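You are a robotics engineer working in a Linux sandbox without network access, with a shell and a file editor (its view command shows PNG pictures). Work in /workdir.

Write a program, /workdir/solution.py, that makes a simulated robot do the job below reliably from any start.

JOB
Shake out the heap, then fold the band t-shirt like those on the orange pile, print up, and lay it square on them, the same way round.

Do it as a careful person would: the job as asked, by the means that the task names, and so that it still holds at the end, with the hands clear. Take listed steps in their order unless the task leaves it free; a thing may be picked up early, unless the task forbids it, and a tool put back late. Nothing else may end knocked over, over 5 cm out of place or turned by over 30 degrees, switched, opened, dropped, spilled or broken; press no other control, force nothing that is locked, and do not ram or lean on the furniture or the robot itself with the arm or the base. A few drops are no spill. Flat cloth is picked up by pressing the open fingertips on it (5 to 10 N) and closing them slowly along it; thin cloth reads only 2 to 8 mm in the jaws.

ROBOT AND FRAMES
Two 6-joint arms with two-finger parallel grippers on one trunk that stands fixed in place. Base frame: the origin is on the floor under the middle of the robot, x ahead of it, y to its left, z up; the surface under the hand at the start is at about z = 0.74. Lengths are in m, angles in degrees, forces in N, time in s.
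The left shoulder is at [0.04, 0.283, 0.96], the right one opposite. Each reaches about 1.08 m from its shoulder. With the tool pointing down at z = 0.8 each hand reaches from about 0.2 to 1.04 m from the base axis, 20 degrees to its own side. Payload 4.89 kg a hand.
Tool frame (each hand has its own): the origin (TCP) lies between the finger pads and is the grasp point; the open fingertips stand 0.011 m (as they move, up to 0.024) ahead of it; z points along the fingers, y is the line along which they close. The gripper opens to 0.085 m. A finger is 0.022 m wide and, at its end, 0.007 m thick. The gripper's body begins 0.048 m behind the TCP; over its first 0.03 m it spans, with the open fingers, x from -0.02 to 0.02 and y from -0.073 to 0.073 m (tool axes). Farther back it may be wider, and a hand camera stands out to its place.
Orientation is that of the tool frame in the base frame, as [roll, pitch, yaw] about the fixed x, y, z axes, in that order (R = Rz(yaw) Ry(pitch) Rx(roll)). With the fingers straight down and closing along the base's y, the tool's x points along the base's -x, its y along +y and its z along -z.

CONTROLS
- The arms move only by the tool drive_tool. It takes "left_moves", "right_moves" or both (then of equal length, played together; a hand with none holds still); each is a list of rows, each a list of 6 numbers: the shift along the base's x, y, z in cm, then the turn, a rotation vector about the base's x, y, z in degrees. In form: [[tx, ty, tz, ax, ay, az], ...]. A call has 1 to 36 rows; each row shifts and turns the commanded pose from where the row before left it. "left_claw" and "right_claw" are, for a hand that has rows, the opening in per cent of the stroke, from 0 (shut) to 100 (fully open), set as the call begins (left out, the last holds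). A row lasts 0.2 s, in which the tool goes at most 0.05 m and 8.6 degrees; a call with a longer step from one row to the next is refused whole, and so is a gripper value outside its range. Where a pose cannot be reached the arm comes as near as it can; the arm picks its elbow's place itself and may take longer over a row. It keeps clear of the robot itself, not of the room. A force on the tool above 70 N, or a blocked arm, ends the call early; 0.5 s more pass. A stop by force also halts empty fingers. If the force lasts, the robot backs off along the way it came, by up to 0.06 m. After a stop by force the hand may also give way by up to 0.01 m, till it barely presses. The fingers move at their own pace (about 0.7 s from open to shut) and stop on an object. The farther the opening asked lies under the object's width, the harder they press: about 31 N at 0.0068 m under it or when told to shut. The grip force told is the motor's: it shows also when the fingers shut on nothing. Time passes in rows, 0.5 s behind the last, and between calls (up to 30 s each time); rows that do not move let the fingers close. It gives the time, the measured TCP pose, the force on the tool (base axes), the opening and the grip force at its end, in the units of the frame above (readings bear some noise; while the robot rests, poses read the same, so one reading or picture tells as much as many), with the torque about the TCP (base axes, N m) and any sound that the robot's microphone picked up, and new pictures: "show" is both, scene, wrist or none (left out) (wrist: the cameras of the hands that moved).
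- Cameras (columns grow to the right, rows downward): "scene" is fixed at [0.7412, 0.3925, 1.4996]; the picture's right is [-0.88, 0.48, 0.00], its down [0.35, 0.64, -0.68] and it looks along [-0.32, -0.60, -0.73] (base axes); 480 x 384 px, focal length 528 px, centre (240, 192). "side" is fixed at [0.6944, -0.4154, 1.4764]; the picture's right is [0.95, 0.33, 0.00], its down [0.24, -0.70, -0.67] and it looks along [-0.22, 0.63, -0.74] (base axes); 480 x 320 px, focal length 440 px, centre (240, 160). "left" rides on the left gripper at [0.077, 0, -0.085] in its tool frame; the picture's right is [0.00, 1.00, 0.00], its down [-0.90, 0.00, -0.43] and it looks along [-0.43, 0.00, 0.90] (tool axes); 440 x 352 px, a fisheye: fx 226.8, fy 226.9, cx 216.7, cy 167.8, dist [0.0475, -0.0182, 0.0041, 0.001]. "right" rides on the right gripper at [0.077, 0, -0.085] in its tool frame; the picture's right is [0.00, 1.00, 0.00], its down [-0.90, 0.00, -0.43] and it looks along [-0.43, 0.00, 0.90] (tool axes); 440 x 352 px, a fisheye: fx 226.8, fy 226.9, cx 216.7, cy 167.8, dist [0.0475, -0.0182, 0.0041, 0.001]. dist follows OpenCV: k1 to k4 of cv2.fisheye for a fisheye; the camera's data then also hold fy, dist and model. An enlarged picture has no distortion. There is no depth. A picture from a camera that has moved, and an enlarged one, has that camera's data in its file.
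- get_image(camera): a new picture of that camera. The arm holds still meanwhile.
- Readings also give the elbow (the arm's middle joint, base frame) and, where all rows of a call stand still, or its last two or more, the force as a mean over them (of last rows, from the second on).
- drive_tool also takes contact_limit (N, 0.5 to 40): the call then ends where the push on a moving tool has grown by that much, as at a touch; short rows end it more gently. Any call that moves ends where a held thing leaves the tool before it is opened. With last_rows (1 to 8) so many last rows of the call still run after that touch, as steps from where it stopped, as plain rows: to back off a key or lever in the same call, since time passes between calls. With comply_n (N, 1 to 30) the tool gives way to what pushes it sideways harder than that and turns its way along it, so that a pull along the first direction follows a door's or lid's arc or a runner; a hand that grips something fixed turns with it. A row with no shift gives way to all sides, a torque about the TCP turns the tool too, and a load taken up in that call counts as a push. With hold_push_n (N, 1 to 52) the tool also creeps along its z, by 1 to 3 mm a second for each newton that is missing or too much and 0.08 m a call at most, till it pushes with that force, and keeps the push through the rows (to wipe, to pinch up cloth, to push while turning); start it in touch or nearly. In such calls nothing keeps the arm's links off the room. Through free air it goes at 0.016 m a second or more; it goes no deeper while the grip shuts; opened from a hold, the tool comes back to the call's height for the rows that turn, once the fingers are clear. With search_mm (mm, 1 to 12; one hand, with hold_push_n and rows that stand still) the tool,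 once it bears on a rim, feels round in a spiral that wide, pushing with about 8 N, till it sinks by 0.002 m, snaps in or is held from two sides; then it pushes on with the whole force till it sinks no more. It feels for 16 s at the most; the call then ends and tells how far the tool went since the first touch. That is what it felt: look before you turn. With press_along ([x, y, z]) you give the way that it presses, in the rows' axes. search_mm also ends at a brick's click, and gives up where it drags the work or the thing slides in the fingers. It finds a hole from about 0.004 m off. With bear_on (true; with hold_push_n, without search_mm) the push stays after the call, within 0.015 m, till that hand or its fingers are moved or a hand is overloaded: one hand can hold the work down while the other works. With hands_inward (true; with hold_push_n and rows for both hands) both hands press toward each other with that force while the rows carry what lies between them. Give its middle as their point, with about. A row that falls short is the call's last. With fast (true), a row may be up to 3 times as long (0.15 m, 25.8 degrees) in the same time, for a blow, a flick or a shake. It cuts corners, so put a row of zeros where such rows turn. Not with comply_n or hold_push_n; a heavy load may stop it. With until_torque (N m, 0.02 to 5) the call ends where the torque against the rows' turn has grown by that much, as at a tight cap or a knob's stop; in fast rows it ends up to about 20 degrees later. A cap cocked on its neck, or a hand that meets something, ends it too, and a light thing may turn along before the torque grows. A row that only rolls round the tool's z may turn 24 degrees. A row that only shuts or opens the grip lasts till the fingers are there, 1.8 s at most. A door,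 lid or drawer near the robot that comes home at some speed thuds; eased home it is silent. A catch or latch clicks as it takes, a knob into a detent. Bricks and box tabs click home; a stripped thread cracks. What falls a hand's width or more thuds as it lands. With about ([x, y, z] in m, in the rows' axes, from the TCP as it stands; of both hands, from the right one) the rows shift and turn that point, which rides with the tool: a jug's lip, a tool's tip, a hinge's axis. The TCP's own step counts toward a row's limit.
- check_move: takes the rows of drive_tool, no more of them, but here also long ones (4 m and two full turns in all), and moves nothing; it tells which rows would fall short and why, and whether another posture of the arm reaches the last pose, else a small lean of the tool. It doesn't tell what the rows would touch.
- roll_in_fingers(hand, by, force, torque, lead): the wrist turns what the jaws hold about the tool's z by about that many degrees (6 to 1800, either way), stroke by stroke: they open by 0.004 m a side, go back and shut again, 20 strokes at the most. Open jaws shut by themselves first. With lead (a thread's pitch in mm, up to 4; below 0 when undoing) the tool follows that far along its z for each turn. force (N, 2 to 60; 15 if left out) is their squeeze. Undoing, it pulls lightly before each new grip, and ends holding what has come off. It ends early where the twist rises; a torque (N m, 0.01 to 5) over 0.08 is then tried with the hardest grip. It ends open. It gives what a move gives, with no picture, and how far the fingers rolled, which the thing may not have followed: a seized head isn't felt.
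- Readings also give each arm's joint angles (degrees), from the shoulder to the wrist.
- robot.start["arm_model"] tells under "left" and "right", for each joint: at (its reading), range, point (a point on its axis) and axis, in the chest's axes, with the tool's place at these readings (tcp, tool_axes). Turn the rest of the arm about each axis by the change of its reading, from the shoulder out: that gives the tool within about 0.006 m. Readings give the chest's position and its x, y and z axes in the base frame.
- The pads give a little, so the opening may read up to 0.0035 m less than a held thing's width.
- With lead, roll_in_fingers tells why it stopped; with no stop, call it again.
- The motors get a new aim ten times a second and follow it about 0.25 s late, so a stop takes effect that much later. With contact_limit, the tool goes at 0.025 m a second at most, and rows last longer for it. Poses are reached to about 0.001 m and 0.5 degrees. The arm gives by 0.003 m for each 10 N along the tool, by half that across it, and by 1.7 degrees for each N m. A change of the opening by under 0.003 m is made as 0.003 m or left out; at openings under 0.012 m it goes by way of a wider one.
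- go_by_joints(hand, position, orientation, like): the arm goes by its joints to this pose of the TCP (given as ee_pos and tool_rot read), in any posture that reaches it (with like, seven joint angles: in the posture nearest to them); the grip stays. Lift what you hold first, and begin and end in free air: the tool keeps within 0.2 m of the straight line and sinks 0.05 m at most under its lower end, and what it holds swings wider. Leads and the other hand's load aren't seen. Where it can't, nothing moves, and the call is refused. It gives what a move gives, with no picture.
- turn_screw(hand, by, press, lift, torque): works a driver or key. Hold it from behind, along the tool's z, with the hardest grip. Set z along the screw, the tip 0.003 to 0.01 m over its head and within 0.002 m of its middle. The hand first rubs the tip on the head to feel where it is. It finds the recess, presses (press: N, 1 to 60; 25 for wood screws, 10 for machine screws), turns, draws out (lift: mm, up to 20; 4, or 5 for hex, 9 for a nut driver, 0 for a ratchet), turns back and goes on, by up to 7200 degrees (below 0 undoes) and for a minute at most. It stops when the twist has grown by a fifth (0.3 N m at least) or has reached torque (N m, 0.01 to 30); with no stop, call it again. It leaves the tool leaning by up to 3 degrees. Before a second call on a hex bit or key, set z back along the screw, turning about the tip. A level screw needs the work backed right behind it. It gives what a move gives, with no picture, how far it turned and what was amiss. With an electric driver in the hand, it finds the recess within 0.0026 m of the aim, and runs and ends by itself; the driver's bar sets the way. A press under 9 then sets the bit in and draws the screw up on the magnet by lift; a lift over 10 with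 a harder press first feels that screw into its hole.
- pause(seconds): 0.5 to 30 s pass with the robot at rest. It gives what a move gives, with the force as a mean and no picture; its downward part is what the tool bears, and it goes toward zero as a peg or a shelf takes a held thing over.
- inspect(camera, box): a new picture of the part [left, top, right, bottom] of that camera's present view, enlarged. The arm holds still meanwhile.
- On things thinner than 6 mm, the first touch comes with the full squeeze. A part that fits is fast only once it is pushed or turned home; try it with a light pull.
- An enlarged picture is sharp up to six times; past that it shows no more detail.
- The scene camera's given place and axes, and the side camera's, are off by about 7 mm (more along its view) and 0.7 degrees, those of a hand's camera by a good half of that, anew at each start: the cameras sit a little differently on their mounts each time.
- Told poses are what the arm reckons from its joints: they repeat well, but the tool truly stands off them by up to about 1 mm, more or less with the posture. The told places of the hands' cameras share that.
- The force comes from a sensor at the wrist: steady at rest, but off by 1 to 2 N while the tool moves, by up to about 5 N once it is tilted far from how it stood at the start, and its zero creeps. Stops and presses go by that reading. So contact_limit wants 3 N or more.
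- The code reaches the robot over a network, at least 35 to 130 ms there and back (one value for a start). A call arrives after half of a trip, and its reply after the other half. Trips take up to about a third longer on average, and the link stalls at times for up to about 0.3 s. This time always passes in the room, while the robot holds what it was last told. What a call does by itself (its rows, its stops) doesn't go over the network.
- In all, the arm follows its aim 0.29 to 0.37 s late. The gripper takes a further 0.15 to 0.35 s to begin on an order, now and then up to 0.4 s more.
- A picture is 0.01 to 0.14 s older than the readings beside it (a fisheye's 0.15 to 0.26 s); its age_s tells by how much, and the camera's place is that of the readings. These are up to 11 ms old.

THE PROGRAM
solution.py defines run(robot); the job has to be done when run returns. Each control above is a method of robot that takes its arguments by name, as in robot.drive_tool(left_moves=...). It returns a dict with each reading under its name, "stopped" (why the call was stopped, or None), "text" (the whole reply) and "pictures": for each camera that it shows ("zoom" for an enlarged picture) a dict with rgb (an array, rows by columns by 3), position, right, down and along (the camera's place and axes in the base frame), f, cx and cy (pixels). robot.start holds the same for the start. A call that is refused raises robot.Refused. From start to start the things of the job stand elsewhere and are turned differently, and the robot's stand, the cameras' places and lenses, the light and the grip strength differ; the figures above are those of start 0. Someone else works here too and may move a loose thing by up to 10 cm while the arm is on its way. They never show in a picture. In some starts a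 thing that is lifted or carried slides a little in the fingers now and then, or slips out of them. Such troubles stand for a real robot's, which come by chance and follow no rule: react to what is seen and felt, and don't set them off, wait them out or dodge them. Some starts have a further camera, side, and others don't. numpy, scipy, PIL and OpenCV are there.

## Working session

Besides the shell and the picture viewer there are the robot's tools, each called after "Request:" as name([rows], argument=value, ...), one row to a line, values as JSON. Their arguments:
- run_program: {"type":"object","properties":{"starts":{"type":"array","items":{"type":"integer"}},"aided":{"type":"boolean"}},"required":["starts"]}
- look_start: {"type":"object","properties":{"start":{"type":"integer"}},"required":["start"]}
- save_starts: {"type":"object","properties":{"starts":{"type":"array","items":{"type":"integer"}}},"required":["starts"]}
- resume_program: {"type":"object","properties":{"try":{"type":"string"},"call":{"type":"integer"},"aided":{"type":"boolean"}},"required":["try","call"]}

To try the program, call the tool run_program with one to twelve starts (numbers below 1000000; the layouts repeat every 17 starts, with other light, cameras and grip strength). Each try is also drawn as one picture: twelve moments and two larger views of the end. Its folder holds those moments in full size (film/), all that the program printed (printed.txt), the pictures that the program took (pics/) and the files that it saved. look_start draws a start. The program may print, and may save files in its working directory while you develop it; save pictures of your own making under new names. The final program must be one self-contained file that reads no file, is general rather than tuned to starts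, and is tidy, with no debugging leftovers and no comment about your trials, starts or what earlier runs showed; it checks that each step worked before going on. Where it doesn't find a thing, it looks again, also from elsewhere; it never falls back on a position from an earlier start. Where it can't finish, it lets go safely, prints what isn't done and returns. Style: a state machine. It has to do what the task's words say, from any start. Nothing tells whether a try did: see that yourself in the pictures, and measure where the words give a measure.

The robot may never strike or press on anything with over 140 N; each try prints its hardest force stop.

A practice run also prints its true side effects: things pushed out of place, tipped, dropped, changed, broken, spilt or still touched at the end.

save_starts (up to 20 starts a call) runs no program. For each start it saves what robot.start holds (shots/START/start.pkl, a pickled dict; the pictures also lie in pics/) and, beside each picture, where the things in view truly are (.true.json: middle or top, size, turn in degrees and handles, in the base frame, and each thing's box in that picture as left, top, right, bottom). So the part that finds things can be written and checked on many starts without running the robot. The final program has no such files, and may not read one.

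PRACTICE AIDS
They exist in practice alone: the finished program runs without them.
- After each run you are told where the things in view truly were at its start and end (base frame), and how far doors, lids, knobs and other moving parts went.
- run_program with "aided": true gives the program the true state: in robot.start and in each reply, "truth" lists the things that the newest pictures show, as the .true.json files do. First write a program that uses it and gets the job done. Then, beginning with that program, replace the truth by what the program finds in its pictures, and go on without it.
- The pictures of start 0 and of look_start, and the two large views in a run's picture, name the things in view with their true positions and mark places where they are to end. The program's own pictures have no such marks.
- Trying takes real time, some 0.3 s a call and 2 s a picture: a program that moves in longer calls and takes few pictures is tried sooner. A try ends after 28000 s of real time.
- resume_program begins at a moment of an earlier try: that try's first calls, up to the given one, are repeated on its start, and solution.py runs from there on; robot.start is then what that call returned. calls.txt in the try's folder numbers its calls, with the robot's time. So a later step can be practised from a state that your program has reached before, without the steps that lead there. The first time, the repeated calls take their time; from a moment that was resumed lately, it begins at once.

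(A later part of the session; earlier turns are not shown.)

```bash
cd /workdir; sed -n 1,330p src/d_job.py
```

```text
# ---------------------------------------------------------------- the job

MOST_ROUNDS, MOST_TROUBLES = 11, 10
WIDTH, LENGTH = 0.27, 0.355  # of a folded shirt
LABEL_PLACE = np.array([-0.036, 0.])  # from the middle of a folded shirt
TOLERANCE = 0.025
NUDGE, NUDGE_LESS = 0.016, 0.015
TIP_INSET = 0.045
SHOULDER_GRIP = 0.150
FAR_FOLD = 0.41
SLEEVE_ALLOWANCE = 0.012
FAR_GRIP, NEAR_GRIP = (0.022, 0.02, 0.744), (0.024, 0.014, 0.73)  # inset, bite, the collar's way in the fold
ROLL = 0.13
CLAMP_REACH = 0.88
END_TILT = 22
CLAMP_TILT = 7
DRAG_Z = 0.825
FOLD_GOAL = -0.176  # from the middle of the pile
DRIFT = (-8, 8, 22), (3.5, 0, 2.5)  # turns of the drawn shirt, and by how much it falls short of them
LET_HEIGHT = 0.024
GLIDE_Z = TABLE_Z - 0.007  # open fingers are 0.012 shorter than shut ones
TABLE_FRONT = -0.25


def arc(start, end, rise, z_start, z_end):
    """Points of a flattened half circle from one place on the table to another."""
    radius = np.linalg.norm(end - start) / 2
    angles = np.radians([30, 60, 90, 120, 150, 168, 180])
    shares = (1 - np.cos(angles)) / 2
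    return [np.r_[start + s * (end - start), z_start + s * (z_end - z_start) + rise * radius * math.sin(a)]
            for s, a in zip(shares, angles)]


def aside(hand, point, way, z):
    """A pose drawn back from a point and tilted, which keeps a hand clear of the other arm above it."""
    out = unit(point[:2] - BASE[hand][:2])
    return np.r_[point[:2] - way * out, z, heading(out) + 10 * SIDE[hand], 30]


def swung(hand, pose):
    """A place above a pose, with the arm swung away from the other one."""
    out = pose[:2] - BASE[hand][:2]
    radius = np.clip(np.linalg.norm(out), 0.45, 0.78)
    return np.r_[BASE[hand][:2] + radius * toward(heading(out) + 30 * SIDE[hand]), max(pose[2], 1.)]


def gap(pile, points):
    """How far the nearest of some points is from a pile."""
    return np.max(abs(pile.local(points)) - (LENGTH / 2, WIDTH / 2), axis=-1).min()


def beside(pile, hold, room=0., height=0.):
    """The poses of the open hands next to the long sides of a pile, at a place along it."""
    across = WIDTH / 2 + 0.011 + room
    return {hand: pile.pose(hold, across * SIDE[hand], GLIDE_Z + height, 90, -CLAMP_TILT * SIDE[hand]) for hand in HANDS}


def strain(pile, hold):
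    """A measure of how stretched and how near each other the arms are when they hold a pile between them."""
    poses = beside(pile, hold)
    excess = [distance(hand, poses[hand]) - CLAMP_REACH for hand in HANDS] + [2 * (0.06 - clearance(poses))]
    return 300 * np.sum(np.maximum(excess, 0) ** 2)


class Job:
    """Each state is a method that does one step and gives the next state."""

    def __init__(self, robot):
        self.arms = Arms(robot)
        self.table = self.work = self.park = self.pile = self.pack = None
        self.picture = self.view = self.outline = self.shirt = self.grip = None
        self.trail = []  # the moves of the pile that are still to be undone
        self.covered = False  # whether the shirt has been drawn on to the pile
        self.width = WIDTH  # of the folded shirt
        self.hold = 0.  # where along the pile the hands take it between them
        self.rounds = 0  # how often the shirt has been lifted and shaken
        self.nudged = False

    def may_start_over(self):
        return self.rounds <= MOST_ROUNDS - 4

    # -- looking

    def see_shirt(self, picture, near, z=TABLE_Z + 0.005):
        self.picture, self.view = picture, View(picture, near, z=z)
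        outlines = self.view.outlines(without=self.pile.corners(0.025))
        if not outlines:
            raise Trouble('the shirt is not in sight')
        self.outline = max(outlines, key=lambda o: cv2.pointPolygonTest(np.float32(o), tuple(map(float, near)), True))
        self.shirt = centroid(self.outline)

    def see_pack(self, picture):
        self.see_shirt(picture, self.shirt, TABLE_Z + 0.018)
        self.pack = straightened(self.outline, -self.work.left)
        dbg('pack', round(self.pack.angle, 1), round(self.pack.length, 3), round(self.pack.width, 3), round(self.pack.fill, 3), (self.pack.local(self.view.label(self.outline)).mean(0) + (self.pack.length / 2, 0)).round(3))

    def pile_view(self, picture):
        return View(picture, self.pile.origin, 0.4, PILE_Z + (0.018 if self.covered else -0.004))

    def see_pile(self, picture):
        found = find_pile(self.pile_view(picture), self.pile.origin, self.pack and self.pack.corners(0.015))
        dbg('pile', self.pile.origin.round(3), round(self.pile.angle, 1), found and (found.origin.round(3), round(found.angle, 1), round(found.length, 3), round(found.width, 3)))
        self.pile = found or self.pile

    def print_shows(self):
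        return len(self.view.label(self.outline)) * CELL ** 2 > 0.0006

    def aim_at_tip(self, tip, inset):
        inward = unit(self.shirt - tip)
        self.grip = tip + inset * inward, heading(inward)

    def aim_at_shoulder(self, neck):
        reach = edge(neck.local(self.outline), 1, SHOULDER_GRIP, 1)
        self.grip = neck.at(reach - 0.016, SHOULDER_GRIP), wrap(neck.angle + 170)

    def hem_corner(self, neck):
        """Where to pinch the near hem corner, clear of the table's edge."""
        point = neck.world(extreme(neck.local(self.outline), (-1, 1)) + (0.02, -0.016))
        return point - neck.left * max(0., 0.032 - self.table.local(point)[0])

    def rise_to(self, hand, goal):
        pose = self.arms.pose[hand]
        return [np.r_[pose[:2], max(pose[2], 0.9)], goal]

    def look(self, point, height):
        """Look at the shirt with the right hand and at the pile with the left one."""
        pictures = self.arms.move(0.55, rest=1, claw=100, look=True,
                                  left=self.rise_to('left', look_pose('left', self.pile.origin, 1.17, self.work.angle)),
                                  right=self.rise_to('right', look_pose('right', point, height, self.work.angle)))
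        self.see_pile(pictures['left'])
        self.see_shirt(pictures['right'], point)

    def look_at_pile(self, point=None):
        """Put the right hand away, and give the left one's picture from above the pile or another point."""
        arms, pose = self.arms, self.arms.pose['right']
        if np.linalg.norm(pose[:3] - self.park[:3]) > 0.05:
            arms.move(0.6, right=[np.r_[pose[:2] + 0.2 * unit(self.park[:2] - pose[:2]), max(pose[2], 0.95)], self.park])
        yaw = self.pile.angle + 90 if self.pile.ahead @ self.work.left < -0.6 else self.work.angle
        goal = look_pose('left', self.pile.origin if point is None else point, 1.2, yaw)
        return arms.move(0.55, rest=1, claw=100, look=True, left=self.rise_to('left', goal))['left']

    def see_result(self, picture):
        """By how much the shirt on the pile stands over its edges or its print is out of place, in metres."""
        pile = self.pile
        self.view = view = self.pile_view(picture)
        self.outline = min(view.outlines(), key=lambda o: np.linalg.norm(centroid(o) - pile.origin), default=None)
        label = [] if self.outline is None else view.label(self.outline)
        if len(label) * CELL ** 2 < 0.005:
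            return math.inf
        over = np.max(abs(pile.local(self.outline)) - (LENGTH / 2, WIDTH / 2), axis=0)
        shift = abs(pile.local(label.mean(axis=0)) - LABEL_PLACE)
        dbg('laid', 'over', over.round(3), 'label', (pile.local(label.mean(axis=0)) - LABEL_PLACE).round(3), round(wrap(Box(label, pile.ahead).angle - pile.angle), 1), zoom='left')
        return max(*over, *shift)

    # -- handling the cloth

    def tauten(self, frame, most):
        """Part the hands till the cloth pulls. Gives their places across the frame for a light tension."""
        arms = self.arms
        more = (most - arms.span()) / 2
        if more > 0:
            arms.move(contact_limit=3.5,
                      **{hand: [arms.pose[hand][:2] + SIDE[hand] * more * frame.left] for hand in HANDS})
        return [frame.local(arms.pose[hand][:2])[1] - 0.007 * SIDE[hand] for hand in HANDS]

    def pinch_end(self, points, angle, skew, far='left', near='right'):
        """Pinch the corners of the cloth's end that faces `angle`, the far hand reaching past the near one."""
        poses = {far: pinch_pose(far, points[far], angle - 90, 0, TABLE_Z + 0.001),
                 near: pinch_pose(near, points[near], angle - 90 - skew * SIDE[near], 30, TABLE_Z + 0.001)}
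        self.arms.move(0.45, claw=PINCH_CLAW, **{far: [poses[far] + 0.2 * RAISE], near: [aside(near, poses[near], 0.17, 0.88)]})
        self.arms.pinch(poses, self.view, self.shirt)
        return poses

    def withdraw(self, direction, far='left', near='right'):
        """Loosen the fingers and stroke outward over the edge that they held, which flattens the pinched tuck."""
        arms = self.arms
        hands = list(arms.holding)
        arms.release(*hands, claw=30)
        stroke = [np.r_[along * direction, rise] for along, rise in ((0.024, 0), (0.045, 0.004), (0.05, 0.025))]
        arms.move(0.12, **{hand: [arms.pose[hand][:3] + step for step in stroke] for hand in hands})
        away = {far: arms.pose[far] + 0.1 * RAISE, near: aside(near, arms.pose[near], 0.2, 0.87)[:3]}
        arms.move(0.5, **{hand: [away[hand]] for hand in hands})

    def put_down(self, hand):
        """Lift the cloth that a hand holds, and lower it in a heap on to the work place."""
        arms = self.arms
        place = next(p for p in (self.work.at(0.17, left) for left in np.arange(-0.1, 1, 0.02)) if distance('left', p) < 0.9)
        arms.move(0.4, rest=2, **{hand: [np.r_[arms.pose[hand][:2], max(arms.pose[hand][2], 1.1)],
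                                         np.r_[place, 1.3], np.r_[place, 0.84]]})
        arms.release(hand)
        self.covered = False

    # -- moving the pile

    def push_pile(self, goal, angle):
        """Slide the pile to a place with the open left hand, whose fingertips keep it turned to `angle`."""
        arms, pile = self.arms, self.pile
        way = unit(goal - pile.origin)
        quarter = round(wrap(heading(way) - pile.angle) / 90)
        normal = toward(pile.angle + 90 * quarter)
        behind = ((WIDTH if quarter % 2 else LENGTH) / 2 + 0.011) / (way @ normal) * way
        yaw, tilt = angle + 90 * quarter, CLAMP_TILT
        if normal @ (pile.origin - BASE['left'][:2]) < 0:
            yaw, tilt = yaw + 180, -tilt
        slip = 0.25 * left_of(normal) * (left_of(normal) @ (goal - pile.origin))
        start, end = pile.origin - behind - 0.045 * normal, goal - behind + slip
        arms.move(0.55, claw=100, left=[np.r_[start, 0.9, wrap(yaw), tilt]])
        arms.move(left=[np.r_[start, 0.76], np.r_[start + 0.01 * normal, GLIDE_Z]])
        arms.move(0.1, left=[np.r_[point, GLIDE_Z] for point in (
            pile.origin - behind, end - 0.008 * way, end, end, end - 0.025 * normal)])
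        pile.place(goal, angle)
        arms.move(0.5, left=[np.r_[end - 0.05 * normal, 0.92]])

    def ways_in(self):
        """For each hand, a path from afar to the side of the pile. The right one passes low under the left arm."""
        high, near, low = (beside(self.pile, self.hold, *place) for place in ((0.04, 0.09), (0.04, 0.02), (0.03, 0)))
        return {'left': [np.r_[swung('left', high['left']), high['left'][3:]], high['left'], low['left']],
                'right': [aside('right', near['right'], 0.2, 0.88), aside('right', near['right'], 0.08, 0.81),
                          near['right'], low['right']]}

    def swing_pile(self, goal, angle):
        """Slide and turn the pile on the table between both hands."""
        arms, pile = self.arms, self.pile
        ways = self.ways_in()
        arms.move(0.5, claw=100, **{hand: way[:1] for hand, way in ways.items()})
        for hand in HANDS[::-1]:
            arms.move(**{hand: ways[hand][1:]})
        arms.move(0.1, **{hand: [pose] for hand, pose in beside(pile, self.hold, 0.008).items()})
        turn = wrap(angle - pile.angle)
        arms.squeeze_and_carry(pile.origin, goal - pile.origin, turn)
        pile.place(goal, pile.angle + turn)
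        for hand, way in self.ways_in().items():
            arms.move(**{hand: way[::-1]})

    def move_pile(self, means, goal, angle):
        self.trail.append((means, self.pile.origin, self.pile.angle))
        means(goal, angle)

    def return_pile(self):
        """Take the pile back along the way that it came, and put it right where it stood."""
        if not self.trail:
            return
        _, home, angle = self.trail[0]
        while self.trail:
            self.see_pile(self.look_at_pile())
            means, goal, turned = self.trail[-1]
            means(goal, turned)
            self.trail.pop()
        for tries_left in (2, 1, 0):
            self.picture = self.look_at_pile()
            self.see_pile(self.picture)
            if np.linalg.norm(self.pile.origin - home) < (0.03 if tries_left else 0.04):
                return
            if tries_left:
                self.push_pile(home, angle)
        raise Trouble('the pile is not back in its place')

    # -- states

    def survey(self):
        """Find the heap, the pile and the table."""
        for left, right in (((0.55, 0.5), (0.66, -0.15)), ((0.75, 0.25), (0.55, -0.5)), ((0.45, 0.75), (0.75, 0.1))):
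            places = {'left': np.array(left), 'right': np.array(right)}
            pictures = self.arms.move(0.55, rest=1, claw=100, look=True,
                                      **{hand: [look_pose(hand, places[hand], 1.3, 0)] for hand in HANDS})
            for hand, place in places.items():
                self.pile = self.pile or find_pile(View(pictures[hand], place, 0.7, PILE_Z - 0.004), place)
            if self.pile is None:
                continue
            with contextlib.suppress(Trouble):
                self.see_shirt(pictures['right'], places['right'])
                self.work = Frame(self.shirt, self.pile.angle)
                self.look(self.shirt, 1.3)
                self.table = table = find_table(self.view, self.outline, self.pile)
            if self.table:
                # The shirt is folded askew, the more so the farther off or turned away the table stands.
                skew = np.clip(60 * (table.origin @ table.ahead) - 29, 4, 10) - 0.47 * min(table.angle, 0)
                self.work = Frame(table.at(-0.0057 * min(skew, 10), 0.003 * max(skew - 11, -1)), table.angle + skew)
                self.park = np.r_[BASE['right'][:2] + 0.44 * toward(0.8 * table.angle - 27), 1.12, table.angle, 0]
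                return self.choose_tip
        print('Not done: the heap, the pile or the table was not found.')
        return None

    def assess(self):
        """Look at the shirt, and go on with the step that it is ready for."""
        self.pack = None
        self.look(self.shirt, 1.33)
        print_up = self.print_shows()
        box = Box(self.outline, -self.work.left if print_up else self.work.left)
        dbg('assess', round(box.angle, 1), round(box.length, 3), round(box.width, 3), round(box.fill, 3), print_up, zoom='right')
        if abs(box.width - WIDTH) > 0.07 or box.fill < 0.75:
            neck, misfit = fit_shape(self.view, self.outline, WHOLE_SIDE)
            dbg('flat', round(misfit, 4), neck.angle, self.work.local(neck.origin).round(3))
            if misfit > 0.016 or box.width < 0.44 or neck.ahead @ self.work.left < 0.9 or REJECT('flat'):
                return self.choose_tip
            rumpled = misfit > 0.0115 and self.may_start_over()
            return self.take_hem if print_up or rumpled or REJECT('flip') else self.fold_side
        if print_up:
            self.see_pack(self.picture)
            pack, label = self.pack, self.view.label(self.outline)
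            along, across = pack.local(label).mean(axis=0) if len(label) else (math.inf, math.inf)
            errors = [(pack.length - 0.36) / 0.029, (pack.width - 0.28) / 0.028, (1 - pack.fill) / 0.14,
                      (pack.length / 2 + along - 0.162) / 0.027, across / 0.022]
        else:
            errors = [(box.length - 0.675) / 0.045, (box.width - 0.273) / 0.028, (1 - box.fill) / 0.13]
        if np.abs(errors).max() > (1 if self.may_start_over() else 2) or REJECT('pack' if print_up else 'strip'):
            return self.choose_tip
        return self.fetch_pile if print_up else self.fold_length

    def choose_tip(self):
        """Choose to lift the shirt where it sticks out most."""
        reached = self.outline[distance('left', self.outline) < 1.02]
        if not len(reached):
            raise Trouble('the shirt is out of reach')
        self.aim_at_tip(reached[np.argmax(np.linalg.norm(reached - self.shirt, axis=1))], TIP_INSET)
        return self.lift

    def lane(self):
        """A frame along the table, as near the robot's middle as lets both hands reach the shirt trailed out in it."""
        table = self.table
        middle = table.at(0, table.local((0, 0))[1] - 0.06)
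        for size in np.arange(0, 0.4, 0.01):
            for angle in range(90, 271, 15):
                lane = Frame(middle + size * toward(table.angle + angle), table.angle)
                if (distance('left', lane.at(0.14, 0)) < 0.84 and distance('left', lane.at(0.31, 0.6)) < 0.99
                        and distance('right', lane.at(0.14, 0)) > 0.36 and distance('right', lane.at(0.38, 0.23)) < 1.035):
                    dbg('lane', table.local(lane.origin).round(2), size, angle)
                    return lane
        raise Trouble('the table is out of reach')
```

```bash
cd /workdir; sed -n 330,700p src/d_job.py
```

```text
    def lift(self):
        """Lift the shirt by one point, shake it out, and lay down its lowest end as a tail."""
        if self.rounds >= MOST_ROUNDS:
            return self.give_up
        arms, lane = self.arms, self.lane()
        point, yaw = self.grip
        azimuth = heading(point - BASE['left'][:2])
        arms.move(0.6, right=[self.park])
        arms.pinch({'left': pinch_pose('left', point, azimuth + wrap(2 * (yaw - azimuth)) / 2)}, self.view, self.shirt)
        self.rounds += 1
        self.pack = None
        top, swing = lane.pose(0.14, 0, 1.55, -45), lane.pose(0.14, 0.18, 1.55, -45)
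        arms.move(0.45, left=[np.r_[point, 1.0], top])
        arms.move(0.5, rest=4, left=[swing, top] * 2)
        watch = lane.pose(0.15, 0.02, 1.12, 90, -10)
        for lower in (0, 0.25):
            pictures = arms.move(0.4, look=True, claw=100, right=[0.7 * self.park + 0.3 * watch, watch],
                                 left=[lane.pose(0.18, 0.12, 1.47 - lower, -55), lane.pose(0.31, 0.6, 1.15 - lower, -90)])
            with contextlib.suppress(Trouble):
                self.see_shirt(pictures['right'], lane.at(0.2, 0.25))
                if np.max((arms.pose['left'][:2] - self.outline) @ lane.left) > 0.25:
                    return self.take_tail
            arms.move(0.5, left=[lane.pose(0.31, 0.5, 1.35, -90)], right=[self.park])
            arms.move(0.4, rest=3, left=[lane.pose(0.18, 0.05, 1.35, -55)])
        raise Trouble('the shirt did not fall open')

    def take_tail(self):
        """Take the tail's tip, spread the shirt between the hands and lay it down, clear of the pile."""
        arms, table = self.arms, self.table
        held = arms.pose['left']
        tail = self.outline[(held[:2] - self.outline) @ table.left > 0.25]
        tip = tail[np.argmax(np.linalg.norm(tail - held[:2], axis=1))]
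        inward = unit(held[:2] - tip)
        arms.pinch({'right': pinch_pose('right', tip + 0.02 * inward, heading(inward))}, self.view, held[:2])
        places = [Frame(self.work.at(0.02, left), self.work.angle) for left in np.arange(0.12, -0.01, -0.01)]
        place = next((p for p in places if gap(self.pile, p.world([(0.4, 0.37), (0.15, 0.25)])) > 0.05), places[-1])
        dbg('spread', self.work.local(place.origin).round(2))
        half = (arms.span() + 0.05) / 2
        arms.move(0.4, left=[held + 0.05 * RAISE, place.pose(0.1, half, 1.28, -90)],
                  right=[arms.pose['right'] + 0.16 * RAISE, place.pose(0.1, -half, 1.28, 90)])
        left, right = self.tauten(place, 0.86)
        arms.move(0.35,
                  left=[place.pose(*p, -90) for p in ((0.05, left, 1.2), (0.3, left, 1.0), (0.36, left - 0.07, 0.82))],
                  right=[place.pose(*p, 90) for p in ((0.05, right, 1.2), (0.32, right, 0.96), (0.41, right + 0.05, 0.78))])
        arms.release('left')
        self.shirt = place.at(0.22, 0.03)
        return self.find_shoulder

    def find_shoulder(self):
        """Go on if a shoulder lies free and the hem corner below it is held; else lift the shirt by another point."""
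        arms, work = self.arms, self.work
        pictures = arms.move(0.55, rest=1, claw=100, look=True, left=[
            np.r_[arms.pose['left'][:2] + 0.04 * work.left, 0.95], look_pose('left', self.shirt, 1.17, work.angle - 25)])
        self.see_shirt(pictures['left'], self.shirt)
        neck, misfit = fit_shape(self.view, self.outline, UPPER_SIDE)
        held = arms.pose['right'][:2]
        dbg('diag', 1, round(misfit, 4), self.print_shows(), neck.angle, neck.local(held).round(3))
        if misfit < 0.008 and np.linalg.norm(neck.local(held) - HEM) < 0.22:
            self.aim_at_shoulder(neck)
            return self.shake
        self.aim_at_tip(extreme(self.outline, -work.ahead), 0.03)
        arms.release('right')
        arms.move(0.5, right=[arms.pose['right'] + 0.15 * RAISE])
        return self.lift

    def take_hem(self):
        """Take the near hem corner of a shirt that lies print up. Shaken by that side, it lands print down."""
        if self.rounds >= MOST_ROUNDS:
            return self.give_up
        self.rounds += 1
        neck = fit_shape(self.view, self.outline, WHOLE_SIDE)[0]
        self.aim_at_shoulder(neck)
        self.arms.pinch({'right': pinch_pose('right', self.hem_corner(neck), neck.angle)}, self.view, self.shirt)
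        return self.shake

    def shake(self):
        """Hold the shirt by a shoulder and the hem, shake it and lay it print down with that side folded in."""
        arms, work = self.arms, self.work
        arms.pinch({'left': pinch_pose('left', *self.grip)}, self.view, self.shirt)
        half = min(arms.span(), 0.57) / 2
        high = {'left': 1.29, 'right': 1.37}
        arms.move(0.4, **{hand: [np.r_[arms.pose[hand][:2], 0.96],
                                 work.pose(0.05, SIDE[hand] * half, high[hand], -90 * SIDE[hand])] for hand in HANDS})
        along = dict(zip(HANDS, self.tauten(work, 0.65)))

        def path(hand, *places):
            least = work.local(BASE[hand][:2])[0] + 0.19  # keeps the cloth off the hand's own arm
            return [np.r_[work.at(max(ahead, least), along[hand]), z] for ahead, z in places]

        arms.move(0.65, rest=2,
                  **{hand: path(hand, *((ahead, high[hand]) for ahead in (0.15, 0, 0.15, 0, -0.19))) for hand in HANDS})
        far = FAR_FOLD
        arms.move(0.3, left=path('left', (-0.16, 1.25), (-0.066, 1.17), (far - 0.04, 0.80), (far, 0.76), (far, 0.752)),
                  right=path('right', (-0.16, 1.33), (-0.061, 1.247), (far - 0.01, 0.86), (far + 0.045, 0.81),
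                             (far + 0.01, 0.825), (far - 0.05, 0.80), (far - 0.08, 0.757)))
        arms.release(*HANDS)
        self.shirt = work.at(0.15, 0.03)
        return self.assess

    def fold_side(self):
        """Fold the near side over, by the cuff and the hem corner."""
        arms, work = self.arms, self.work
        neck = fit_shape(self.view, self.outline, UPPER_SIDE + [(-0.45, 0.25)])[0]
        shape = neck.local(self.outline)
        far = edge_line(shape, np.linspace(-0.08, -0.6, 14), -1)
        dbg('far', far(-0.08).round(3), far(-0.6).round(3))
        grips = {'left': extreme(shape, (0.1, 1)) - (0.008, 0.016), 'right': neck.local(self.hem_corner(neck))}
        width = {'left': WIDTH + SLEEVE_ALLOWANCE - 0.002, 'right': WIDTH - 0.008}
        yaws = {'left': neck.angle - 180, 'right': neck.angle}
        arms.pinch({hand: pinch_pose(hand, neck.world(grips[hand]), yaws[hand]) for hand in HANDS}, self.view, self.shirt)
        pull = max(0.02, work.local(neck.at(-0.6, far(-0.6) + WIDTH))[0] - 0.048)
        paths = {}
        for hand, (along, across) in grips.items():
            start = neck.at(along, across + pull)
            end = neck.at(along, 2 * (far(along) + width[hand]) - across + pull)
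            paths[hand] = [np.r_[neck.at(along, across + 0.01), 0.755], np.r_[start, 0.76],
                           *arc(start, end, 0.8, 0.76, 0.758)]
        arms.move(0.3, **paths)
        arms.release(*HANDS)
        self.shirt = neck.at(-0.34, pull)
        return self.assess

    def fold_length(self):
        """Roll the collar half over the hem half, so that the print comes on top and the sleeves stay inside."""
        arms = self.arms
        self.see_shirt(self.picture, self.shirt, TABLE_Z + 0.01)
        box = straightened(self.outline, self.work.left)
        strip = Frame(box.at(box.length / 2, 0), box.angle)
        shape = strip.local(self.outline)
        dbg('widths', [(edge(shape, 0, s, 1) - edge(shape, 0, s, -1)).round(3).item() for s in (-0.06, -0.1, -0.2, -0.3, -0.4, -0.5, -0.6)])
        steps, plans = np.arange(0.02, 0.45, 0.01), []
        for far, near, reach in (('left', 'right', 1.005), ('right', 'left', 0.94)):
            starts, ends = {}, {}
            for hand, side, (inset, bite, way) in ((far, -1, FAR_GRIP), (near, 1, NEAR_GRIP)):
                across = edge(shape, 0, -0.07, side) - inset * side
                along = edge(shape, 1, across, 1) - bite
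                starts[hand] = strip.at(along, across)
                ends[hand] = strip.at(-way - along, across + 0.003 * side)
            # The strip is first drawn along itself, so far that the left hand can finish the fold.
            lefts = ends['left'] + steps[:, None] * strip.ahead
            shift = min(steps[distance('left', lefts) < reach], default=steps[-1])
            plans.append((distance('right', starts['right'] + shift * strip.ahead), far, near, starts, ends, shift))
        dbg('plans', [(round(p[0], 3), round(p[-1], 2)) for p in plans])
        _, far, near, starts, ends, shift = min(plans)
        dbg('shift', far, round(shift, 3), 'strip', strip.origin.round(3), round(strip.angle, 1), 'right', distance('right', starts['right'] + shift * strip.ahead).round(3))
        poses = self.pinch_end(starts, strip.angle, 30, far, near)
        angles = {'left': (poses['left'][3] - 18, max(poses['left'][4], END_TILT)),
                  'right': poses['right'][3:] if near == 'right' else (strip.angle - 90, 0)}
        swerve = 0.12 * max(0., shift - 0.2)  # in a long draw the hem swings to the far side
        paths = {}
        for hand in HANDS:
            start = Frame(starts[hand], strip.angle)
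            end = Frame(ends[hand] + shift * strip.ahead - swerve * strip.left, strip.angle)
            paths[hand] = [np.r_[start.origin, 0.76], np.r_[start.at(0.3 * shift, 0), TABLE_Z + 0.096],
                           np.r_[start.at(shift, 0), TABLE_Z + 0.12], np.r_[start.at(shift - 0.12, 0), TABLE_Z + ROLL],
                           np.r_[end.at(0.2, 0), TABLE_Z + ROLL, angles[hand]], np.r_[end.at(0.04, 0), TABLE_Z + 0.055],
                           np.r_[end.origin, TABLE_Z + LET_HEIGHT]]
        arms.move(**paths)
        self.withdraw(-strip.ahead, far, near)
        self.shirt = strip.at(shift - 1.5 * LENGTH, 0)
        return self.assess

    def fetch_pile(self):
        """Bring the pile in line with the folded shirt, with its collar end next to the fold."""
        self.see_pile(self.look_at_pile())
        pile, pack = self.pile, self.pack
        rim = np.vstack([np.linspace(a, b, 20) for a, b in zip(pack.corners(), np.roll(pack.corners(), 1, axis=0))])

        def overhangs(place):
            return self.table.local(place.origin)[0] < TABLE_FRONT + 0.11

        def push_cost(shift, hold):
            """Of pushing the pile to where both hands can take it between them."""
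            moved = Frame(pile.world(shift), pile.angle)
            if np.any(shift) and (gap(moved, rim) < 0.07 or overhangs(moved)):
                return math.inf
            return strain(moved, hold) + 0.03 * np.any(shift) + np.linalg.norm(shift) + 2 * abs(shift).min()

        def place_cost(place, hold):
            reach = distance('right', place.at(0.01 - LENGTH / 2, -0.11))
            if reach > 1.04 or overhangs(place):
                return math.inf
            return strain(place, hold) + 100 * max(0, reach - 0.98) ** 2 + 0.01 * abs(wrap(place.angle - pack.angle))

        places = []
        for slant in range(0, 33, 2):
            ends = [Frame(pack.at(-pack.length / 2, 0) - travel * toward(pack.angle + slant), pack.angle + 0.82 * slant)
                    for travel in np.arange(0.38, 0.6, 0.005)]
            middles = [Frame(end.at(LENGTH / 2, 0), end.angle) for end in ends]
            places.append(next(m for m in middles if np.linalg.norm(rim - m.origin, axis=1).min() > 0.24))
        shifts = [size * toward(slant - 90) for size in np.arange(0, 0.4, 0.02) for slant in (0, -12, 12, -24, 24)]
        plans = []
        for hold in (0, -0.04, -0.08):
            shift = min(shifts, key=lambda s: push_cost(s, hold))
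            place = min(places, key=lambda p: place_cost(p, hold))
            plans.append((push_cost(shift, hold) + place_cost(place, hold) - 3 * hold, hold, shift, place))
        cost, self.hold, shift, place = min(plans)
        if cost > 3:
            raise Trouble('there is no place where both hands reach over the pile')
        dbg('fetch', 'shift', shift.round(2), 'hold', self.hold, round(cost, 2), 'place', place.origin.round(3), round(place.angle, 1), 'pack', round(pack.angle, 1), 'strain', round(strain(place, self.hold), 2), 'reach', distance('right', place.at(0.01 - LENGTH / 2, -0.11)).round(3))
        if np.any(shift):
            self.move_pile(self.push_pile, pile.world(shift), pile.angle)
            self.see_pile(self.look_at_pile())
        self.move_pile(self.swing_pile, place.origin, place.angle)
        return self.carry

    def carry(self):
        """Draw the folded shirt by its fold over the pile."""
        arms, planned = self.arms, self.pile
        picture = self.look_at_pile((planned.origin + self.pack.origin) / 2)
        self.see_pile(picture)
        self.see_pack(picture)
        dbg('carry', zoom='left')
        pile, pack = self.pile, self.pack
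        if np.linalg.norm(pile.origin - planned.origin) > 0.06 or pile.ahead @ planned.ahead < 0.95:
            raise Trouble('the pile did not come to the shirt')
        shape = pack.local(self.outline)
        grips = {}
        for hand in HANDS:
            across = edge(shape, 0, 0.05 - pack.length / 2, SIDE[hand]) - 0.03 * SIDE[hand]
            grips[hand] = edge(shape, 1, across, -1) + 0.014, across
        poses = self.pinch_end({hand: pack.world(grips[hand]) for hand in HANDS}, pack.angle + 180, 45)
        crease = edge_line(shape[:, ::-1], np.linspace(-0.1, 0.1, 11), -1)
        turn = wrap(pile.angle - pack.angle) + 0.5 * math.degrees(crease[1])
        turn += np.interp(turn, *DRIFT)
        fold = np.array([crease(0), 0])
        dbg('crease', round(math.degrees(crease[1]), 1), 'turn', round(turn, 1))
        start, goal = pack.world(fold), pile.at(FOLD_GOAL, 0)
        paths = {hand: [] for hand in HANDS}
        stretching = {'left': (0, -poses['left'][4]), 'right': (15, 6)}  # changes of yaw and tilt on the way
        for share, turned, z in ((0, 0, 0.765), (0.06, 0.1, DRAG_Z - 0.015), (0.15, 0.28, DRAG_Z), (0.4, 0.6, DRAG_Z),
                                 (0.85, 0.95, DRAG_Z), (1, 1, PILE_Z + LET_HEIGHT)):
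            bar = Frame(start + share * (goal - start), pack.angle + turned * turn)
            for hand in HANDS:
                angles = poses[hand][3:] + (turned * turn, 0) + share ** 2 * np.array(stretching[hand])
                paths[hand].append(np.r_[bar.world(grips[hand] - fold), z, angles])
        self.covered, self.pack, self.nudged = True, None, False
        self.width = edge(shape, 0, 0.08, 1) - edge(shape, 0, 0.08, -1)
        arms.move(0.15, **paths)
        self.withdraw(-pile.ahead)
        return self.check

    def check(self):
        """See that the shirt lies square on the pile, while it can still be put right or done over."""
        error = self.see_result(self.look_at_pile())
        dbg('skew', error < math.inf and round(self.skew(), 3), round(self.width, 3))
        if error < 0.05 and not self.nudged and abs(self.skew()) > NUDGE:
            return self.square_up
        if (error > TOLERANCE + 0.005 or REJECT('laid')) and self.may_start_over():
            raise Trouble('the shirt does not lie square on the pile')
        return self.finish

    def skew(self):
        """How far to the pile's left the shirt's upper half lies near its collar end."""
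        shape = self.pile.local(self.outline)
        sides = {side: side * np.mean([edge(shape, 0, along, side) for along in (0.06, 0.08, 0.1)]) for side in (1, -1)}
        dbg('sides', round(sides[1], 3), round(sides[-1], 3))
        side = max(sides, key=sides.get)
        label = self.pile.local(self.view.label(self.outline)).mean(axis=0)[1]
        return side * max(0., min(sides[side] - self.width / 2, side * label + 0.008))

    def square_up(self):
        """Draw the shirt's collar end sideways, by the edge that lies too far in."""
        arms, pile, skew = self.arms, self.pile, self.skew()
        self.nudged = True
        outward = -np.sign(skew) * pile.left
        point = pile.at(0.07, skew) + (self.width / 2 - 0.016) * outward
        arms.pinch({'left': pinch_pose('left', point, pile.angle, z=PILE_Z + 0.003)}, self.view, pile.origin)
        arms.move(0.08, left=[np.r_[point + way * outward, PILE_Z + LET_HEIGHT] for way in (0, abs(skew) - NUDGE_LESS)])
        self.withdraw(outward)
        return self.check

    def finish(self):
        """Put the pile back in its place, and look at the result."""
        self.return_pile()
        if self.see_result(self.picture) > TOLERANCE + 0.005:
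            print('Not done: the folded shirt does not lie square on the pile.')
        else:
            print('Done: the shirt lies folded on the pile.')
        return None

    def free_hands(self):
        """Set down what the hands hold, and draw them up and apart."""
        arms = self.arms
        arms.take_stock()
        carrier = next((hand for hand in HANDS if hand in arms.holding and (self.covered or arms.pose[hand][2] > 0.9)), None)
        empty = [hand for hand in HANDS if hand != carrier]
        if any(hand in arms.holding or arms.last[hand + '_opening'] < 0.03 for hand in empty):
            arms.release(*empty)
        for hand in empty:
            with contextlib.suppress(Trouble):
                arms.move(**{hand: [arms.pose[hand] + 0.08 * RAISE * (arms.pose[hand][2] < 1), swung(hand, arms.pose[hand])]})
        if carrier:
            self.put_down(carrier)

    def take_off(self):
        """Take the shirt off the pile, by a part that lies on the table or else by its middle."""
        picture = self.look_at_pile()
        try:
            self.see_shirt(picture, self.pile.origin)
            point, z = self.view.grid.reshape(-1, 2)[np.argmax(self.view.depth(self.outline))], TABLE_Z
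        except Trouble:
            self.view, point, z = self.pile_view(picture), self.pile.at(0.1, 0), PILE_Z
        pose = pinch_pose('left', point, heading(point - BASE['left'][:2]), z=z)
        self.arms.pinch({'left': pose}, self.view, self.pile.origin)
        self.put_down('left')

    def recover(self):
        """Clear the pile and put it back, and go on from how the shirt lies then."""
        self.free_hands()
        if self.covered:
            self.take_off()
        self.return_pile()
        self.shirt = self.work.at(0.2, 0.)
        return self.assess

    def give_up(self):
        for step in (self.free_hands, lambda: self.arms.release(*HANDS), self.return_pile, self.free_hands):
            with contextlib.suppress(Trouble):
                step()
        print('Not done: the shirt is not folded and laid on the pile.')
        return None


def run(robot):
    job = Job(robot)
    state, troubles = job.survey, 0
    while state:
        try:
            state = state()
        except Trouble as trouble:
            print(f'{state.__name__}: {trouble}')
            dbg('TROUBLE', state.__name__, trouble)
            troubles += 1
            if troubles > MOST_TROUBLES or not job.table:
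                state = job.give_up
            elif state == job.finish:
                with contextlib.suppress(Trouble):
                    job.free_hands()
            else:
                state = job.recover
```

```bash
cd /workdir; cat dev/hook.py dev/var.py dev/build.sh dev/ms.sh dev/tidy.py; cat dev/hang.py; cat dev/pin.py; cat dev/d1.py
```

```text
# ---- development hooks
import time
LOG=open('log.txt','w'); DEV={}
HEAP={0: [0.707, -0.049], 1: [0.528, -0.536], 2: [0.713, -0.058], 3: [0.765, -0.018], 4: [0.692, -0.106], 5: [0.719, -0.175], 6: [0.741, -0.156], 7: [0.706, 0.147], 8: [0.696, 0.008], 9: [0.705, -0.084], 10: [0.727, 0.054], 11: [0.778, 0.04], 12: [0.727, 0.117], 13: [0.681, 0.043], 14: [0.68, -0.201], 15: [0.693, -0.076], 16: [0.825, -0.162]}
def log(*a): print(*a,file=LOG,flush=True)
def dbg(*a,zoom=None,say=False,scene=False):
    log('   *',*a)
    if say: print(*a)
    if scene: DEV['robot'].get_image(camera='scene')
    if zoom: DEV['robot'].inspect(camera=zoom,box=[70,0,370,220])
class Spy:
    def __init__(s,r): s.r=r; s.start=r.start; s.Refused=r.Refused; s.n=0; s.clock=r.start['clock']
    def __getattr__(s,name):
        def call(**kw):
            import sys
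            t=time.time(); r=getattr(s.r,name)(**kw); s.n+=1; f=sys._getframe(1); tags=[]
            while f and f.f_code.co_name not in ('run','_run'):
                if f.f_code.co_name not in ('drive','move'): tags.append(f.f_code.co_name)
                f=f.f_back
            o=f"[{s.n}] {'/'.join(tags[::-1])}"
            if name=='drive_tool':
                o+=f" n{len(kw.get('left_moves') or kw.get('right_moves'))} clk {r['clock']} (+{r['clock']-s.clock:.1f}) real {time.time()-t:.0f}"; s.clock=r['clock']
                if r['stopped']: o+=' STOP '+r['stopped'][:120]
                for h in HANDS:
                    if h+'_moves' in kw: o+=f" | {h[0]} {r[h+'_ee_pos']} F{r[h+'_ft_force']} op {r[h+'_opening']} ff {r[h+'_finger_force']}"+(f" J{r[h+'_joint angles']}" if r['stopped'] and h+'_joint angles' in r else '')
            else: o+=' '+name
            if name in ('drive_tool','check_move'): o+=' '+' '.join(l for l in r['text'].split('\n') if not l.startswith(('clock','left_','right_','chest','stopped')) and 'joints allow' not in l)
            for x in r.get('truth',[]) if r.get('pictures') else []:
                if 'pile' in x['name'] or 'folded' in x['name']: o+='\n      P '+str({a:b for a,b in x.items() if a not in ('box',)})
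                if x['name']=='band t-shirt': o+='\n      T '+str({a:b for a,b in x.items() if a not in ('name','box')})
            log(o); return r
        return call
REJ=[]
def REJECT(k):
    if k in REJ: REJ.remove(k); log('   * REJECT',k); return True
    return False
_changed=changed
def changed(*a):
    v=_changed(*a); log('   * changed',round(float(v),3)); return v
_drive=Arms.drive
def drive(s,rows,claw=None,**o):
    import sys
    if sys._getframe(2).f_code.co_name in('fold_length','carry') and len(s.holding)==2 and not o.get('fast'):
        try:
            r=s.robot.check_move(**{h+'_moves':rows[h] for h in rows})
        except Exception as e: log('check_move',e)
    return _drive(s,rows,claw,**o)
Arms.drive=drive
_run=run
def run(robot):
    c=[t['centre'] for t in robot.start.get('truth',[]) if t['name']=='band t-shirt']
    k=min(HEAP,key=lambda k:math.dist(HEAP[k],c[0][:2])) if c else -1
    globals().update(VAR.get(k,{})); log('layout',k,VAR.get(k)); DEV['robot']=Spy(robot)
    _run(DEV['robot'])
VAR={k:{'MOST_ROUNDS':7,'REJ':[r]} for k,r in {0:'strip',2:'pack',3:'laid',5:'strip',6:'pack',7:'laid',11:'strip',12:'pack',14:'laid',1:'strip',16:'pack',13:'flip'}.items()}
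cd /workdir; cat src/a_geo.py src/b_see.py src/c_arm.py src/d_job.py dev/hook.py dev/var.py > solution.py
cd /workdir/dev; python mock2.py "$@" 2>&1 | python -c "
import sys,re
for l in sys.stdin:
    m=re.search(r'GAP (-?[\d.]+)',l)
    if 'clock' in l or 'place' in l or 'lane' in l or 'spread' in l or 'shift' in l or 'Error' in l or 'line' in l or 'TROUBLE' in l or 'LOW' in l or 'FAR' in l or (m and float(m[1])<0.038): print(l.rstrip()[:150])
"
import re
s=''.join(open(f'/workdir/src/{n}.py').read() for n in ('a_geo','b_see','c_arm','d_job'))
s=''.join(l for l in s.splitlines(True) if not l.lstrip().startswith('dbg('))
s=re.sub(r"\((error > TOLERANCE \+ 0.005) or REJECT\('laid'\)\)",r"\1",s)
s=re.sub(r" or REJECT\([^()]*\)","",s)
assert 'dbg' not in s and 'REJECT' not in s
s=re.sub(r'\n{4,}','\n\n\n',s)
open('/workdir/solution.py','w').write(s)
compile(s,'solution.py','exec')
print(len(s.splitlines()),'lines, longest',max(map(len,s.splitlines())))
import sys,re,glob,ast,numpy as np
for run in sys.argv[1:]:
  for f in sorted(glob.glob(f'runs/{run}_start*/log.txt')):
    L=[l for l in open(f).read().split('\n') if not l.startswith('      P')]; o=''
    for i,l in enumerate(L):
        if re.match(r'\[\d+\] lift n',l) and '| r' in l and '| l' in l and L[i+1].startswith('      T'):
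            p=np.array(ast.literal_eval(re.search(r'\| l (\[.*?\])',l)[1]))-[0,0,0.02]; T=ast.literal_eval(L[i+1][8:]); Q=np.array(T['own_corners']+[T['neck']])
            d=np.linalg.norm(Q-p,axis=1)
            path=np.where(Q[:,2]<0.77,p[2]-0.74+np.linalg.norm(Q[:,:2]-p[:2],axis=1)-0.09,d)
            o=' '.join(f'{n} {x:.2f}' for n,x in zip(('h0','h1','c2','c3','n'),path))
        if 'take_tail/tauten' in l and '| r' in l:
            a,b=(np.array(ast.literal_eval(re.search(r'\| %s (\[.*?\])'%h,l)[1])) for h in 'lr'); o+=f' span {np.linalg.norm(a-b):.2f}'
        if l.startswith('   * diag'): print(f[5:-8],o,l[11:]); o=''
import sys,re,glob
tag=sys.argv[1]
for run in sys.argv[2:]:
  for f in sorted(glob.glob(f'runs/{run}_start*/log.txt'),key=lambda f:int(re.search(r'start(\d+)',f)[1])):
    o=f[5:-8].ljust(12); on=False
    for l in open(f):
        if re.match(r'\[\d+\] '+tag+r'\S*pinch/claws|\[\d+\] '+tag+' n',l):
            on=True; o+=' | '+re.search(r'\(\+([\d.]+)',l)[1]+' '+' '.join('%s F%4.1f op%4.1f ff%4.1f'%(h,float(F),float(op)*1000,float(ff)) for h,F,op,ff in re.findall(r'\| ([lr]) \[.*?\] F\[.*?, .*?, (.*?)\] op (\S+) ff (\S+)',l))
        if on and l.startswith('   * pack'): o+=l[9:].rstrip(); break
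        if on and ('TROUBLE' in l or 'release' in l) and tag!='fold_length': break
    print(o[:230])
import sys,re,glob,ast,numpy as np,cv2
from geo import load,ortho
from mont import tile
from lib1 import LAY
run=sys.argv[1]; ims=[]
for k in map(int,sys.argv[2:]):
    L=open(f'../runs/{run}_start{k}/log.txt').read().split('\n'); fs=sorted(glob.glob(f'../runs/{run}_start{k}/pics/*_left.png')); cams=[load(f) for f in fs]; used=set()
    for i,l in enumerate(L):
        if l.startswith('   * diag'):
            j=max(j for j in range(i) if L[j].startswith('[')); p=np.array(ast.literal_eval(re.search(r'\| l (\[.*?\])',L[j])[1])); T=ast.literal_eval(L[j+1][8:])
            n=min((n for n in range(len(cams)) if n not in used and np.linalg.norm(cams[n]['position']-p)<0.13)); used.add(n); c=cams[n]
            X,Y=LAY[k%17][1:]; cx,cy=X+0.22,Y+0.12; im=ortho(c,cx,cy,0.5,0.003,grid=0)
            for q,name in zip(T['own_corners']+[T['neck']],('h0','h1','c2','c3','n')): cv2.putText(im,name,(int((cy+0.5-q[1])/0.003)-6,int((cx+0.5-q[0])/0.003)+4),0,0.45,(255,255,0),1)
            cv2.putText(im,f'{k} '+' '.join(l.split()[2:5]),(3,14),0,0.5,(0,255,255),1); ims.append(im)
cv2.imwrite('/tmp/a.png',tile(ims,5,334,334))
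```

```bash
cd /workdir; python dev/pin.py fold_length 019 020 021 2>&1 | head -80
```

```text
019_start1  
019_start16 
019_start17  | 5.8 l F10.5 op 1.9 ff12.2 r F 7.1 op 4.0 ff15.5 | 5.9 l F-1.0 op 1.6 ff11.7 r F 0.5 op 3.6 ff15.1 -83.5 0.331 0.273 0.904 [0.136 0.006]
019_start18 
019_start20  | 5.6 l F 7.4 op 2.3 ff11.7 r F 7.2 op 5.3 ff 4.8 | 1.1 r F 3.4 op14.1 ff 0.1 | 1.5 r F 3.2 op 2.7 ff40.5 | 6.5 l F 0.4 op 2.3 ff12.1 r F 1.3 op 2.7 ff40.5 -90.1 0.36 0.297 0.932 [ 0.166 -0.004]
019_start22  | 2.1 l F 8.5 op 6.0 ff23.0 r F 5.5 op 3.2 ff35.9 | 6.7 l F 1.6 op 5.5 ff21.4 r F-0.5 op 3.2 ff35.7 -94.7 0.345 0.292 0.917 [ 0.151 -0.011]
019_start23  | 5.8 l F 7.2 op 3.2 ff11.7 r F 5.5 op 4.0 ff31.8 | 6.1 l F 0.8 op 2.9 ff 9.9 r F 1.0 op 4.0 ff31.8 -87.4 0.367 0.291 0.921 [0.166 0.001]
019_start25  | 5.8 l F 8.5 op 3.6 ff16.2 r F 5.8 op 3.2 ff41.1 | 5.5 l F 0.2 op 3.6 ff16.6 r F 1.5 op 3.2 ff40.4 -86.1 0.353 0.285 0.899 [ 0.159 -0.003]
019_start27  | 2.5 l F 9.6 op 4.1 ff43.6 r F 7.5 op 3.1 ff43.4 | 5.2 l F 0.8 op 3.7 ff43.5 r F 2.4 op 3.1 ff43.6 -88.1 0.349 0.273 0.908 [0.16  0.008]
019_start33  | 1.9 l F 8.2 op 2.7 ff40.6 r F 4.9 op 2.7 ff40.9 | 6.1 l F 0.7 op 2.7 ff40.7 r F-0.8 op 2.7 ff40.9 -87.1 0.333 0.303 0.909 [0.148 0.003]
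019_start35  | 5.8 l F 3.1 op 4.0 ff25.4 r F10.8 op 5.1 ff 7.3 | 2.3 r F 2.2 op14.1 ff 0.1 | 2.0 r F 1.9 op 2.9 ff25.6 | 5.7 l F 1.4 op 4.0 ff25.7 r F 1.1 op 2.9 ff25.9 -109.8 0.36 0.304 0.875 [0.151 0.014]
019_start50  | 2.7 l F 4.9 op 4.3 ff27.6 r F 6.1 op 3.2 ff27.8 | 3.8 l F-2.0 op 4.0 ff27.9 r F-0.5 op 2.9 ff27.2
020_start1   | 2.2 l F 3.7 op 3.2 ff27.5 r F 7.8 op 2.9 ff27.5 | 5.9 l F 0.6 op 3.2 ff27.4 r F 1.4 op 2.3 ff27.9 -113.8 0.352 0.272 0.874 [ 0.153 -0.001]
020_start16  | 5.6 l F 5.6 op 0.0 ff 1.9 r F 6.9 op 2.3 ff34.1 | 5.7 l F 6.7 op 3.1 ff 6.8 | 1.2 l F 3.2 op14.8 ff 0.0 | 1.9 l F 2.9 op 2.1 ff33.3 | 6.9 l F-0.6 op 2.1 ff33.9 r F 1.4 op 2.3 ff33.6 -83.3 0.35 0.308 0.884 [ 0.153 -0
020_start17  | 5.7 l F11.3 op 2.9 ff16.5 r F 6.1 op 4.0 ff44.6 | 6.1 l F-0.8 op 2.9 ff15.6 r F-0.4 op 4.0 ff44.7 -85.7 0.342 0.27 0.912 [0.156 0.016]
020_start18  | 5.8 l F 6.2 op 3.2 ff38.9 r F 4.9 op 3.5 ff 8.2 | 6.6 l F 2.4 op 3.2 ff38.6 r F 0.2 op 3.5 ff 7.0 -113.5 0.358 0.286 0.898 [0.152 0.003]
020_start21  | 5.8 l F 8.5 op 1.3 ff10.4 r F 7.0 op 4.0 ff11.5 | 4.6 l F 0.3 op 0.0 ff 0.1 r F-0.2 op 4.0 ff 9.8 -78.3 0.337 0.289 0.881 [0.101 0.01 ]
020_start24  | 2.9 l F 9.1 op 4.0 ff24.7 r F 3.4 op 3.5 ff24.6 | 5.1 l F 0.9 op 3.5 ff24.5 r F-0.5 op 3.5 ff25.0 -90.9 0.351 0.293 0.894 [ 0.163 -0.001]
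020_start26  | 5.8 l F11.5 op 4.3 ff 4.0 r F 4.9 op 4.0 ff23.0 | 2.2 l F 1.1 op14.4 ff 0.1 | 1.4 l F 0.5 op 1.2 ff22.9 | 5.6 l F-0.5 op 0.8 ff23.1 r F 0.0 op 3.6 ff23.0 -86.8 0.353 0.27 0.921 [0.156 0.004]
020_start33  | 1.8 l F 7.9 op 2.7 ff40.8 r F 4.4 op 2.7 ff40.8 | 6.0 l F 1.2 op 2.7 ff40.8 r F-0.2 op 2.7 ff41.0 -82.4 0.332 0.29 0.913 [0.145 0.006]
020_start35  | 6.8 l F 2.2 op 3.6 ff25.4 r F 8.8 op 3.2 ff 3.9 | 1.3 r F 2.8 op14.1 ff 0.1 | 1.5 r F 2.8 op 1.5 ff25.6 | 5.7 l F 1.2 op 3.6 ff26.2 r F 0.0 op 0.8 ff25.5 -109.5 0.355 0.27 0.91 [0.153 0.017]
020_start50  | 5.8 l F 9.9 op 4.9 ff 5.8 r F 5.0 op 4.9 ff27.7 | 2.2 l F 1.1 op14.4 ff 0.1 | 5.9 l F 1.5 op 6.5 ff 3.6 | 6.7 l F-1.0 op 2.0 ff27.9 r F 0.5 op 4.9 ff28.3 -76.9 0.351 0.315 0.813 [0.152 0.018]
020_start52  | 5.7 l F 1.9 op 3.2 ff39.7 r F 8.3 op 3.2 ff18.6 | 6.0 l F 0.0 op 3.2 ff39.8 r F 0.1 op 2.4 ff15.9 -110.8 0.354 0.281 0.919 [0.153 0.014]
020_start67  | 5.8 l F 8.3 op 2.5 ff 7.4 r F 6.4 op 3.2 ff44.1 | 1.8 l F 2.2 op14.1 ff 0.0 | 1.7 l F 2.4 op 1.5 ff44.2 | 6.0 l F-0.5 op 1.5 ff43.3 r F 1.1 op 3.2 ff43.8 -82.2 0.346 0.307 0.886 [ 0.154 -0.008]
021_start102
021_start103
021_start104 | 5.7 l F 9.1 op 3.5 ff12.0 r F 4.4 op 4.3 ff 5.1 | 1.3 r F 1.4 op14.4 ff 0.0 | 1.5 r F 1.2 op 2.3 ff32.3 | 6.6 l F 1.3 op 2.7 ff 9.6 r F-1.1 op 2.3 ff32.9 -92.4 0.363 0.282 0.912 [ 0.17  -0.003]
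021_start105 | 5.8 l F 7.2 op 2.4 ff 4.8 r F 7.4 op 3.5 ff28.9 | 1.4 l F 3.9 op14.0 ff 0.0 | 5.8 l F 3.1 op 2.4 ff 3.0 | 1.5 l F-0.8 op 0.0 ff23.5 r F 1.6 op 3.5 ff28.9 | 5.8 l F 8.8 op 3.5 ff 8.1 r F 7.6 op 3.2 ff28.6 | 5.5 l F 0
021_start107
021_start108 | 5.6 l F 7.1 op 2.3 ff 4.3 r F 8.4 op 3.1 ff33.4 | 1.2 l F 3.6 op14.0 ff 0.1 | 1.8 l F 3.7 op 1.2 ff33.8 | 6.5 l F-1.7 op 0.4 ff34.0 r F 1.8 op 3.1 ff33.7 -89.9 0.358 0.292 0.906 [ 0.161 -0.007]
021_start109 | 5.7 l F 8.5 op 3.9 ff17.1 r F 7.6 op 3.2 ff43.6 | 5.0 l F 1.3 op 3.7 ff14.8 r F 1.6 op 3.2 ff44.3 -89.1 0.358 0.285 0.914 [ 0.168 -0.007]
021_start113 | 5.7 l F 7.2 op 2.0 ff 7.8 r F 5.7 op 2.7 ff24.7 | 1.2 l F 3.1 op14.9 ff 0.0 | 1.9 l F 1.6 op 0.0 ff20.3 | 5.7 l F 8.8 op 5.2 ff 7.5 | 2.2 l F 0.9 op14.4 ff 0.0 | 5.7 l F 1.2 op 6.0 ff 3.4 | 5.3 l F 0.8 op 2.4 ff24.4
021_start114 | 5.7 l F 9.4 op 4.1 ff15.3 r F 5.8 op 1.7 ff40.1 | 4.9 l F-0.2 op 3.1 ff13.1 r F 2.3 op 1.7 ff39.6 -89.4 0.366 0.274 0.897 [ 0.168 -0.016]
021_start115 | 4.0 l F 9.9 op 3.8 ff38.7 r F 6.3 op 2.4 ff38.8 | 5.0 l F 1.4 op 3.8 ff39.2 r F 1.1 op 2.4 ff38.9 -95.2 0.366 0.275 0.887 [ 0.17  -0.011]
021_start116 | 2.8 l F 6.0 op 4.8 ff29.0 r F 6.7 op 3.1 ff42.8 | 5.7 l F-0.2 op 4.8 ff27.7 r F 0.3 op 3.1 ff43.0 -88.5 0.372 0.303 0.927 [ 0.174 -0.004]
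021_start118 | 5.7 l F 5.6 op 2.8 ff 8.6 r F 3.3 op 4.8 ff23.0 | 7.2 l F 0.5 op 2.5 ff 7.6 r F 0.1 op 4.8 ff22.7 -87.4 0.317 0.308 0.781 [ 0.146 -0.011]
```

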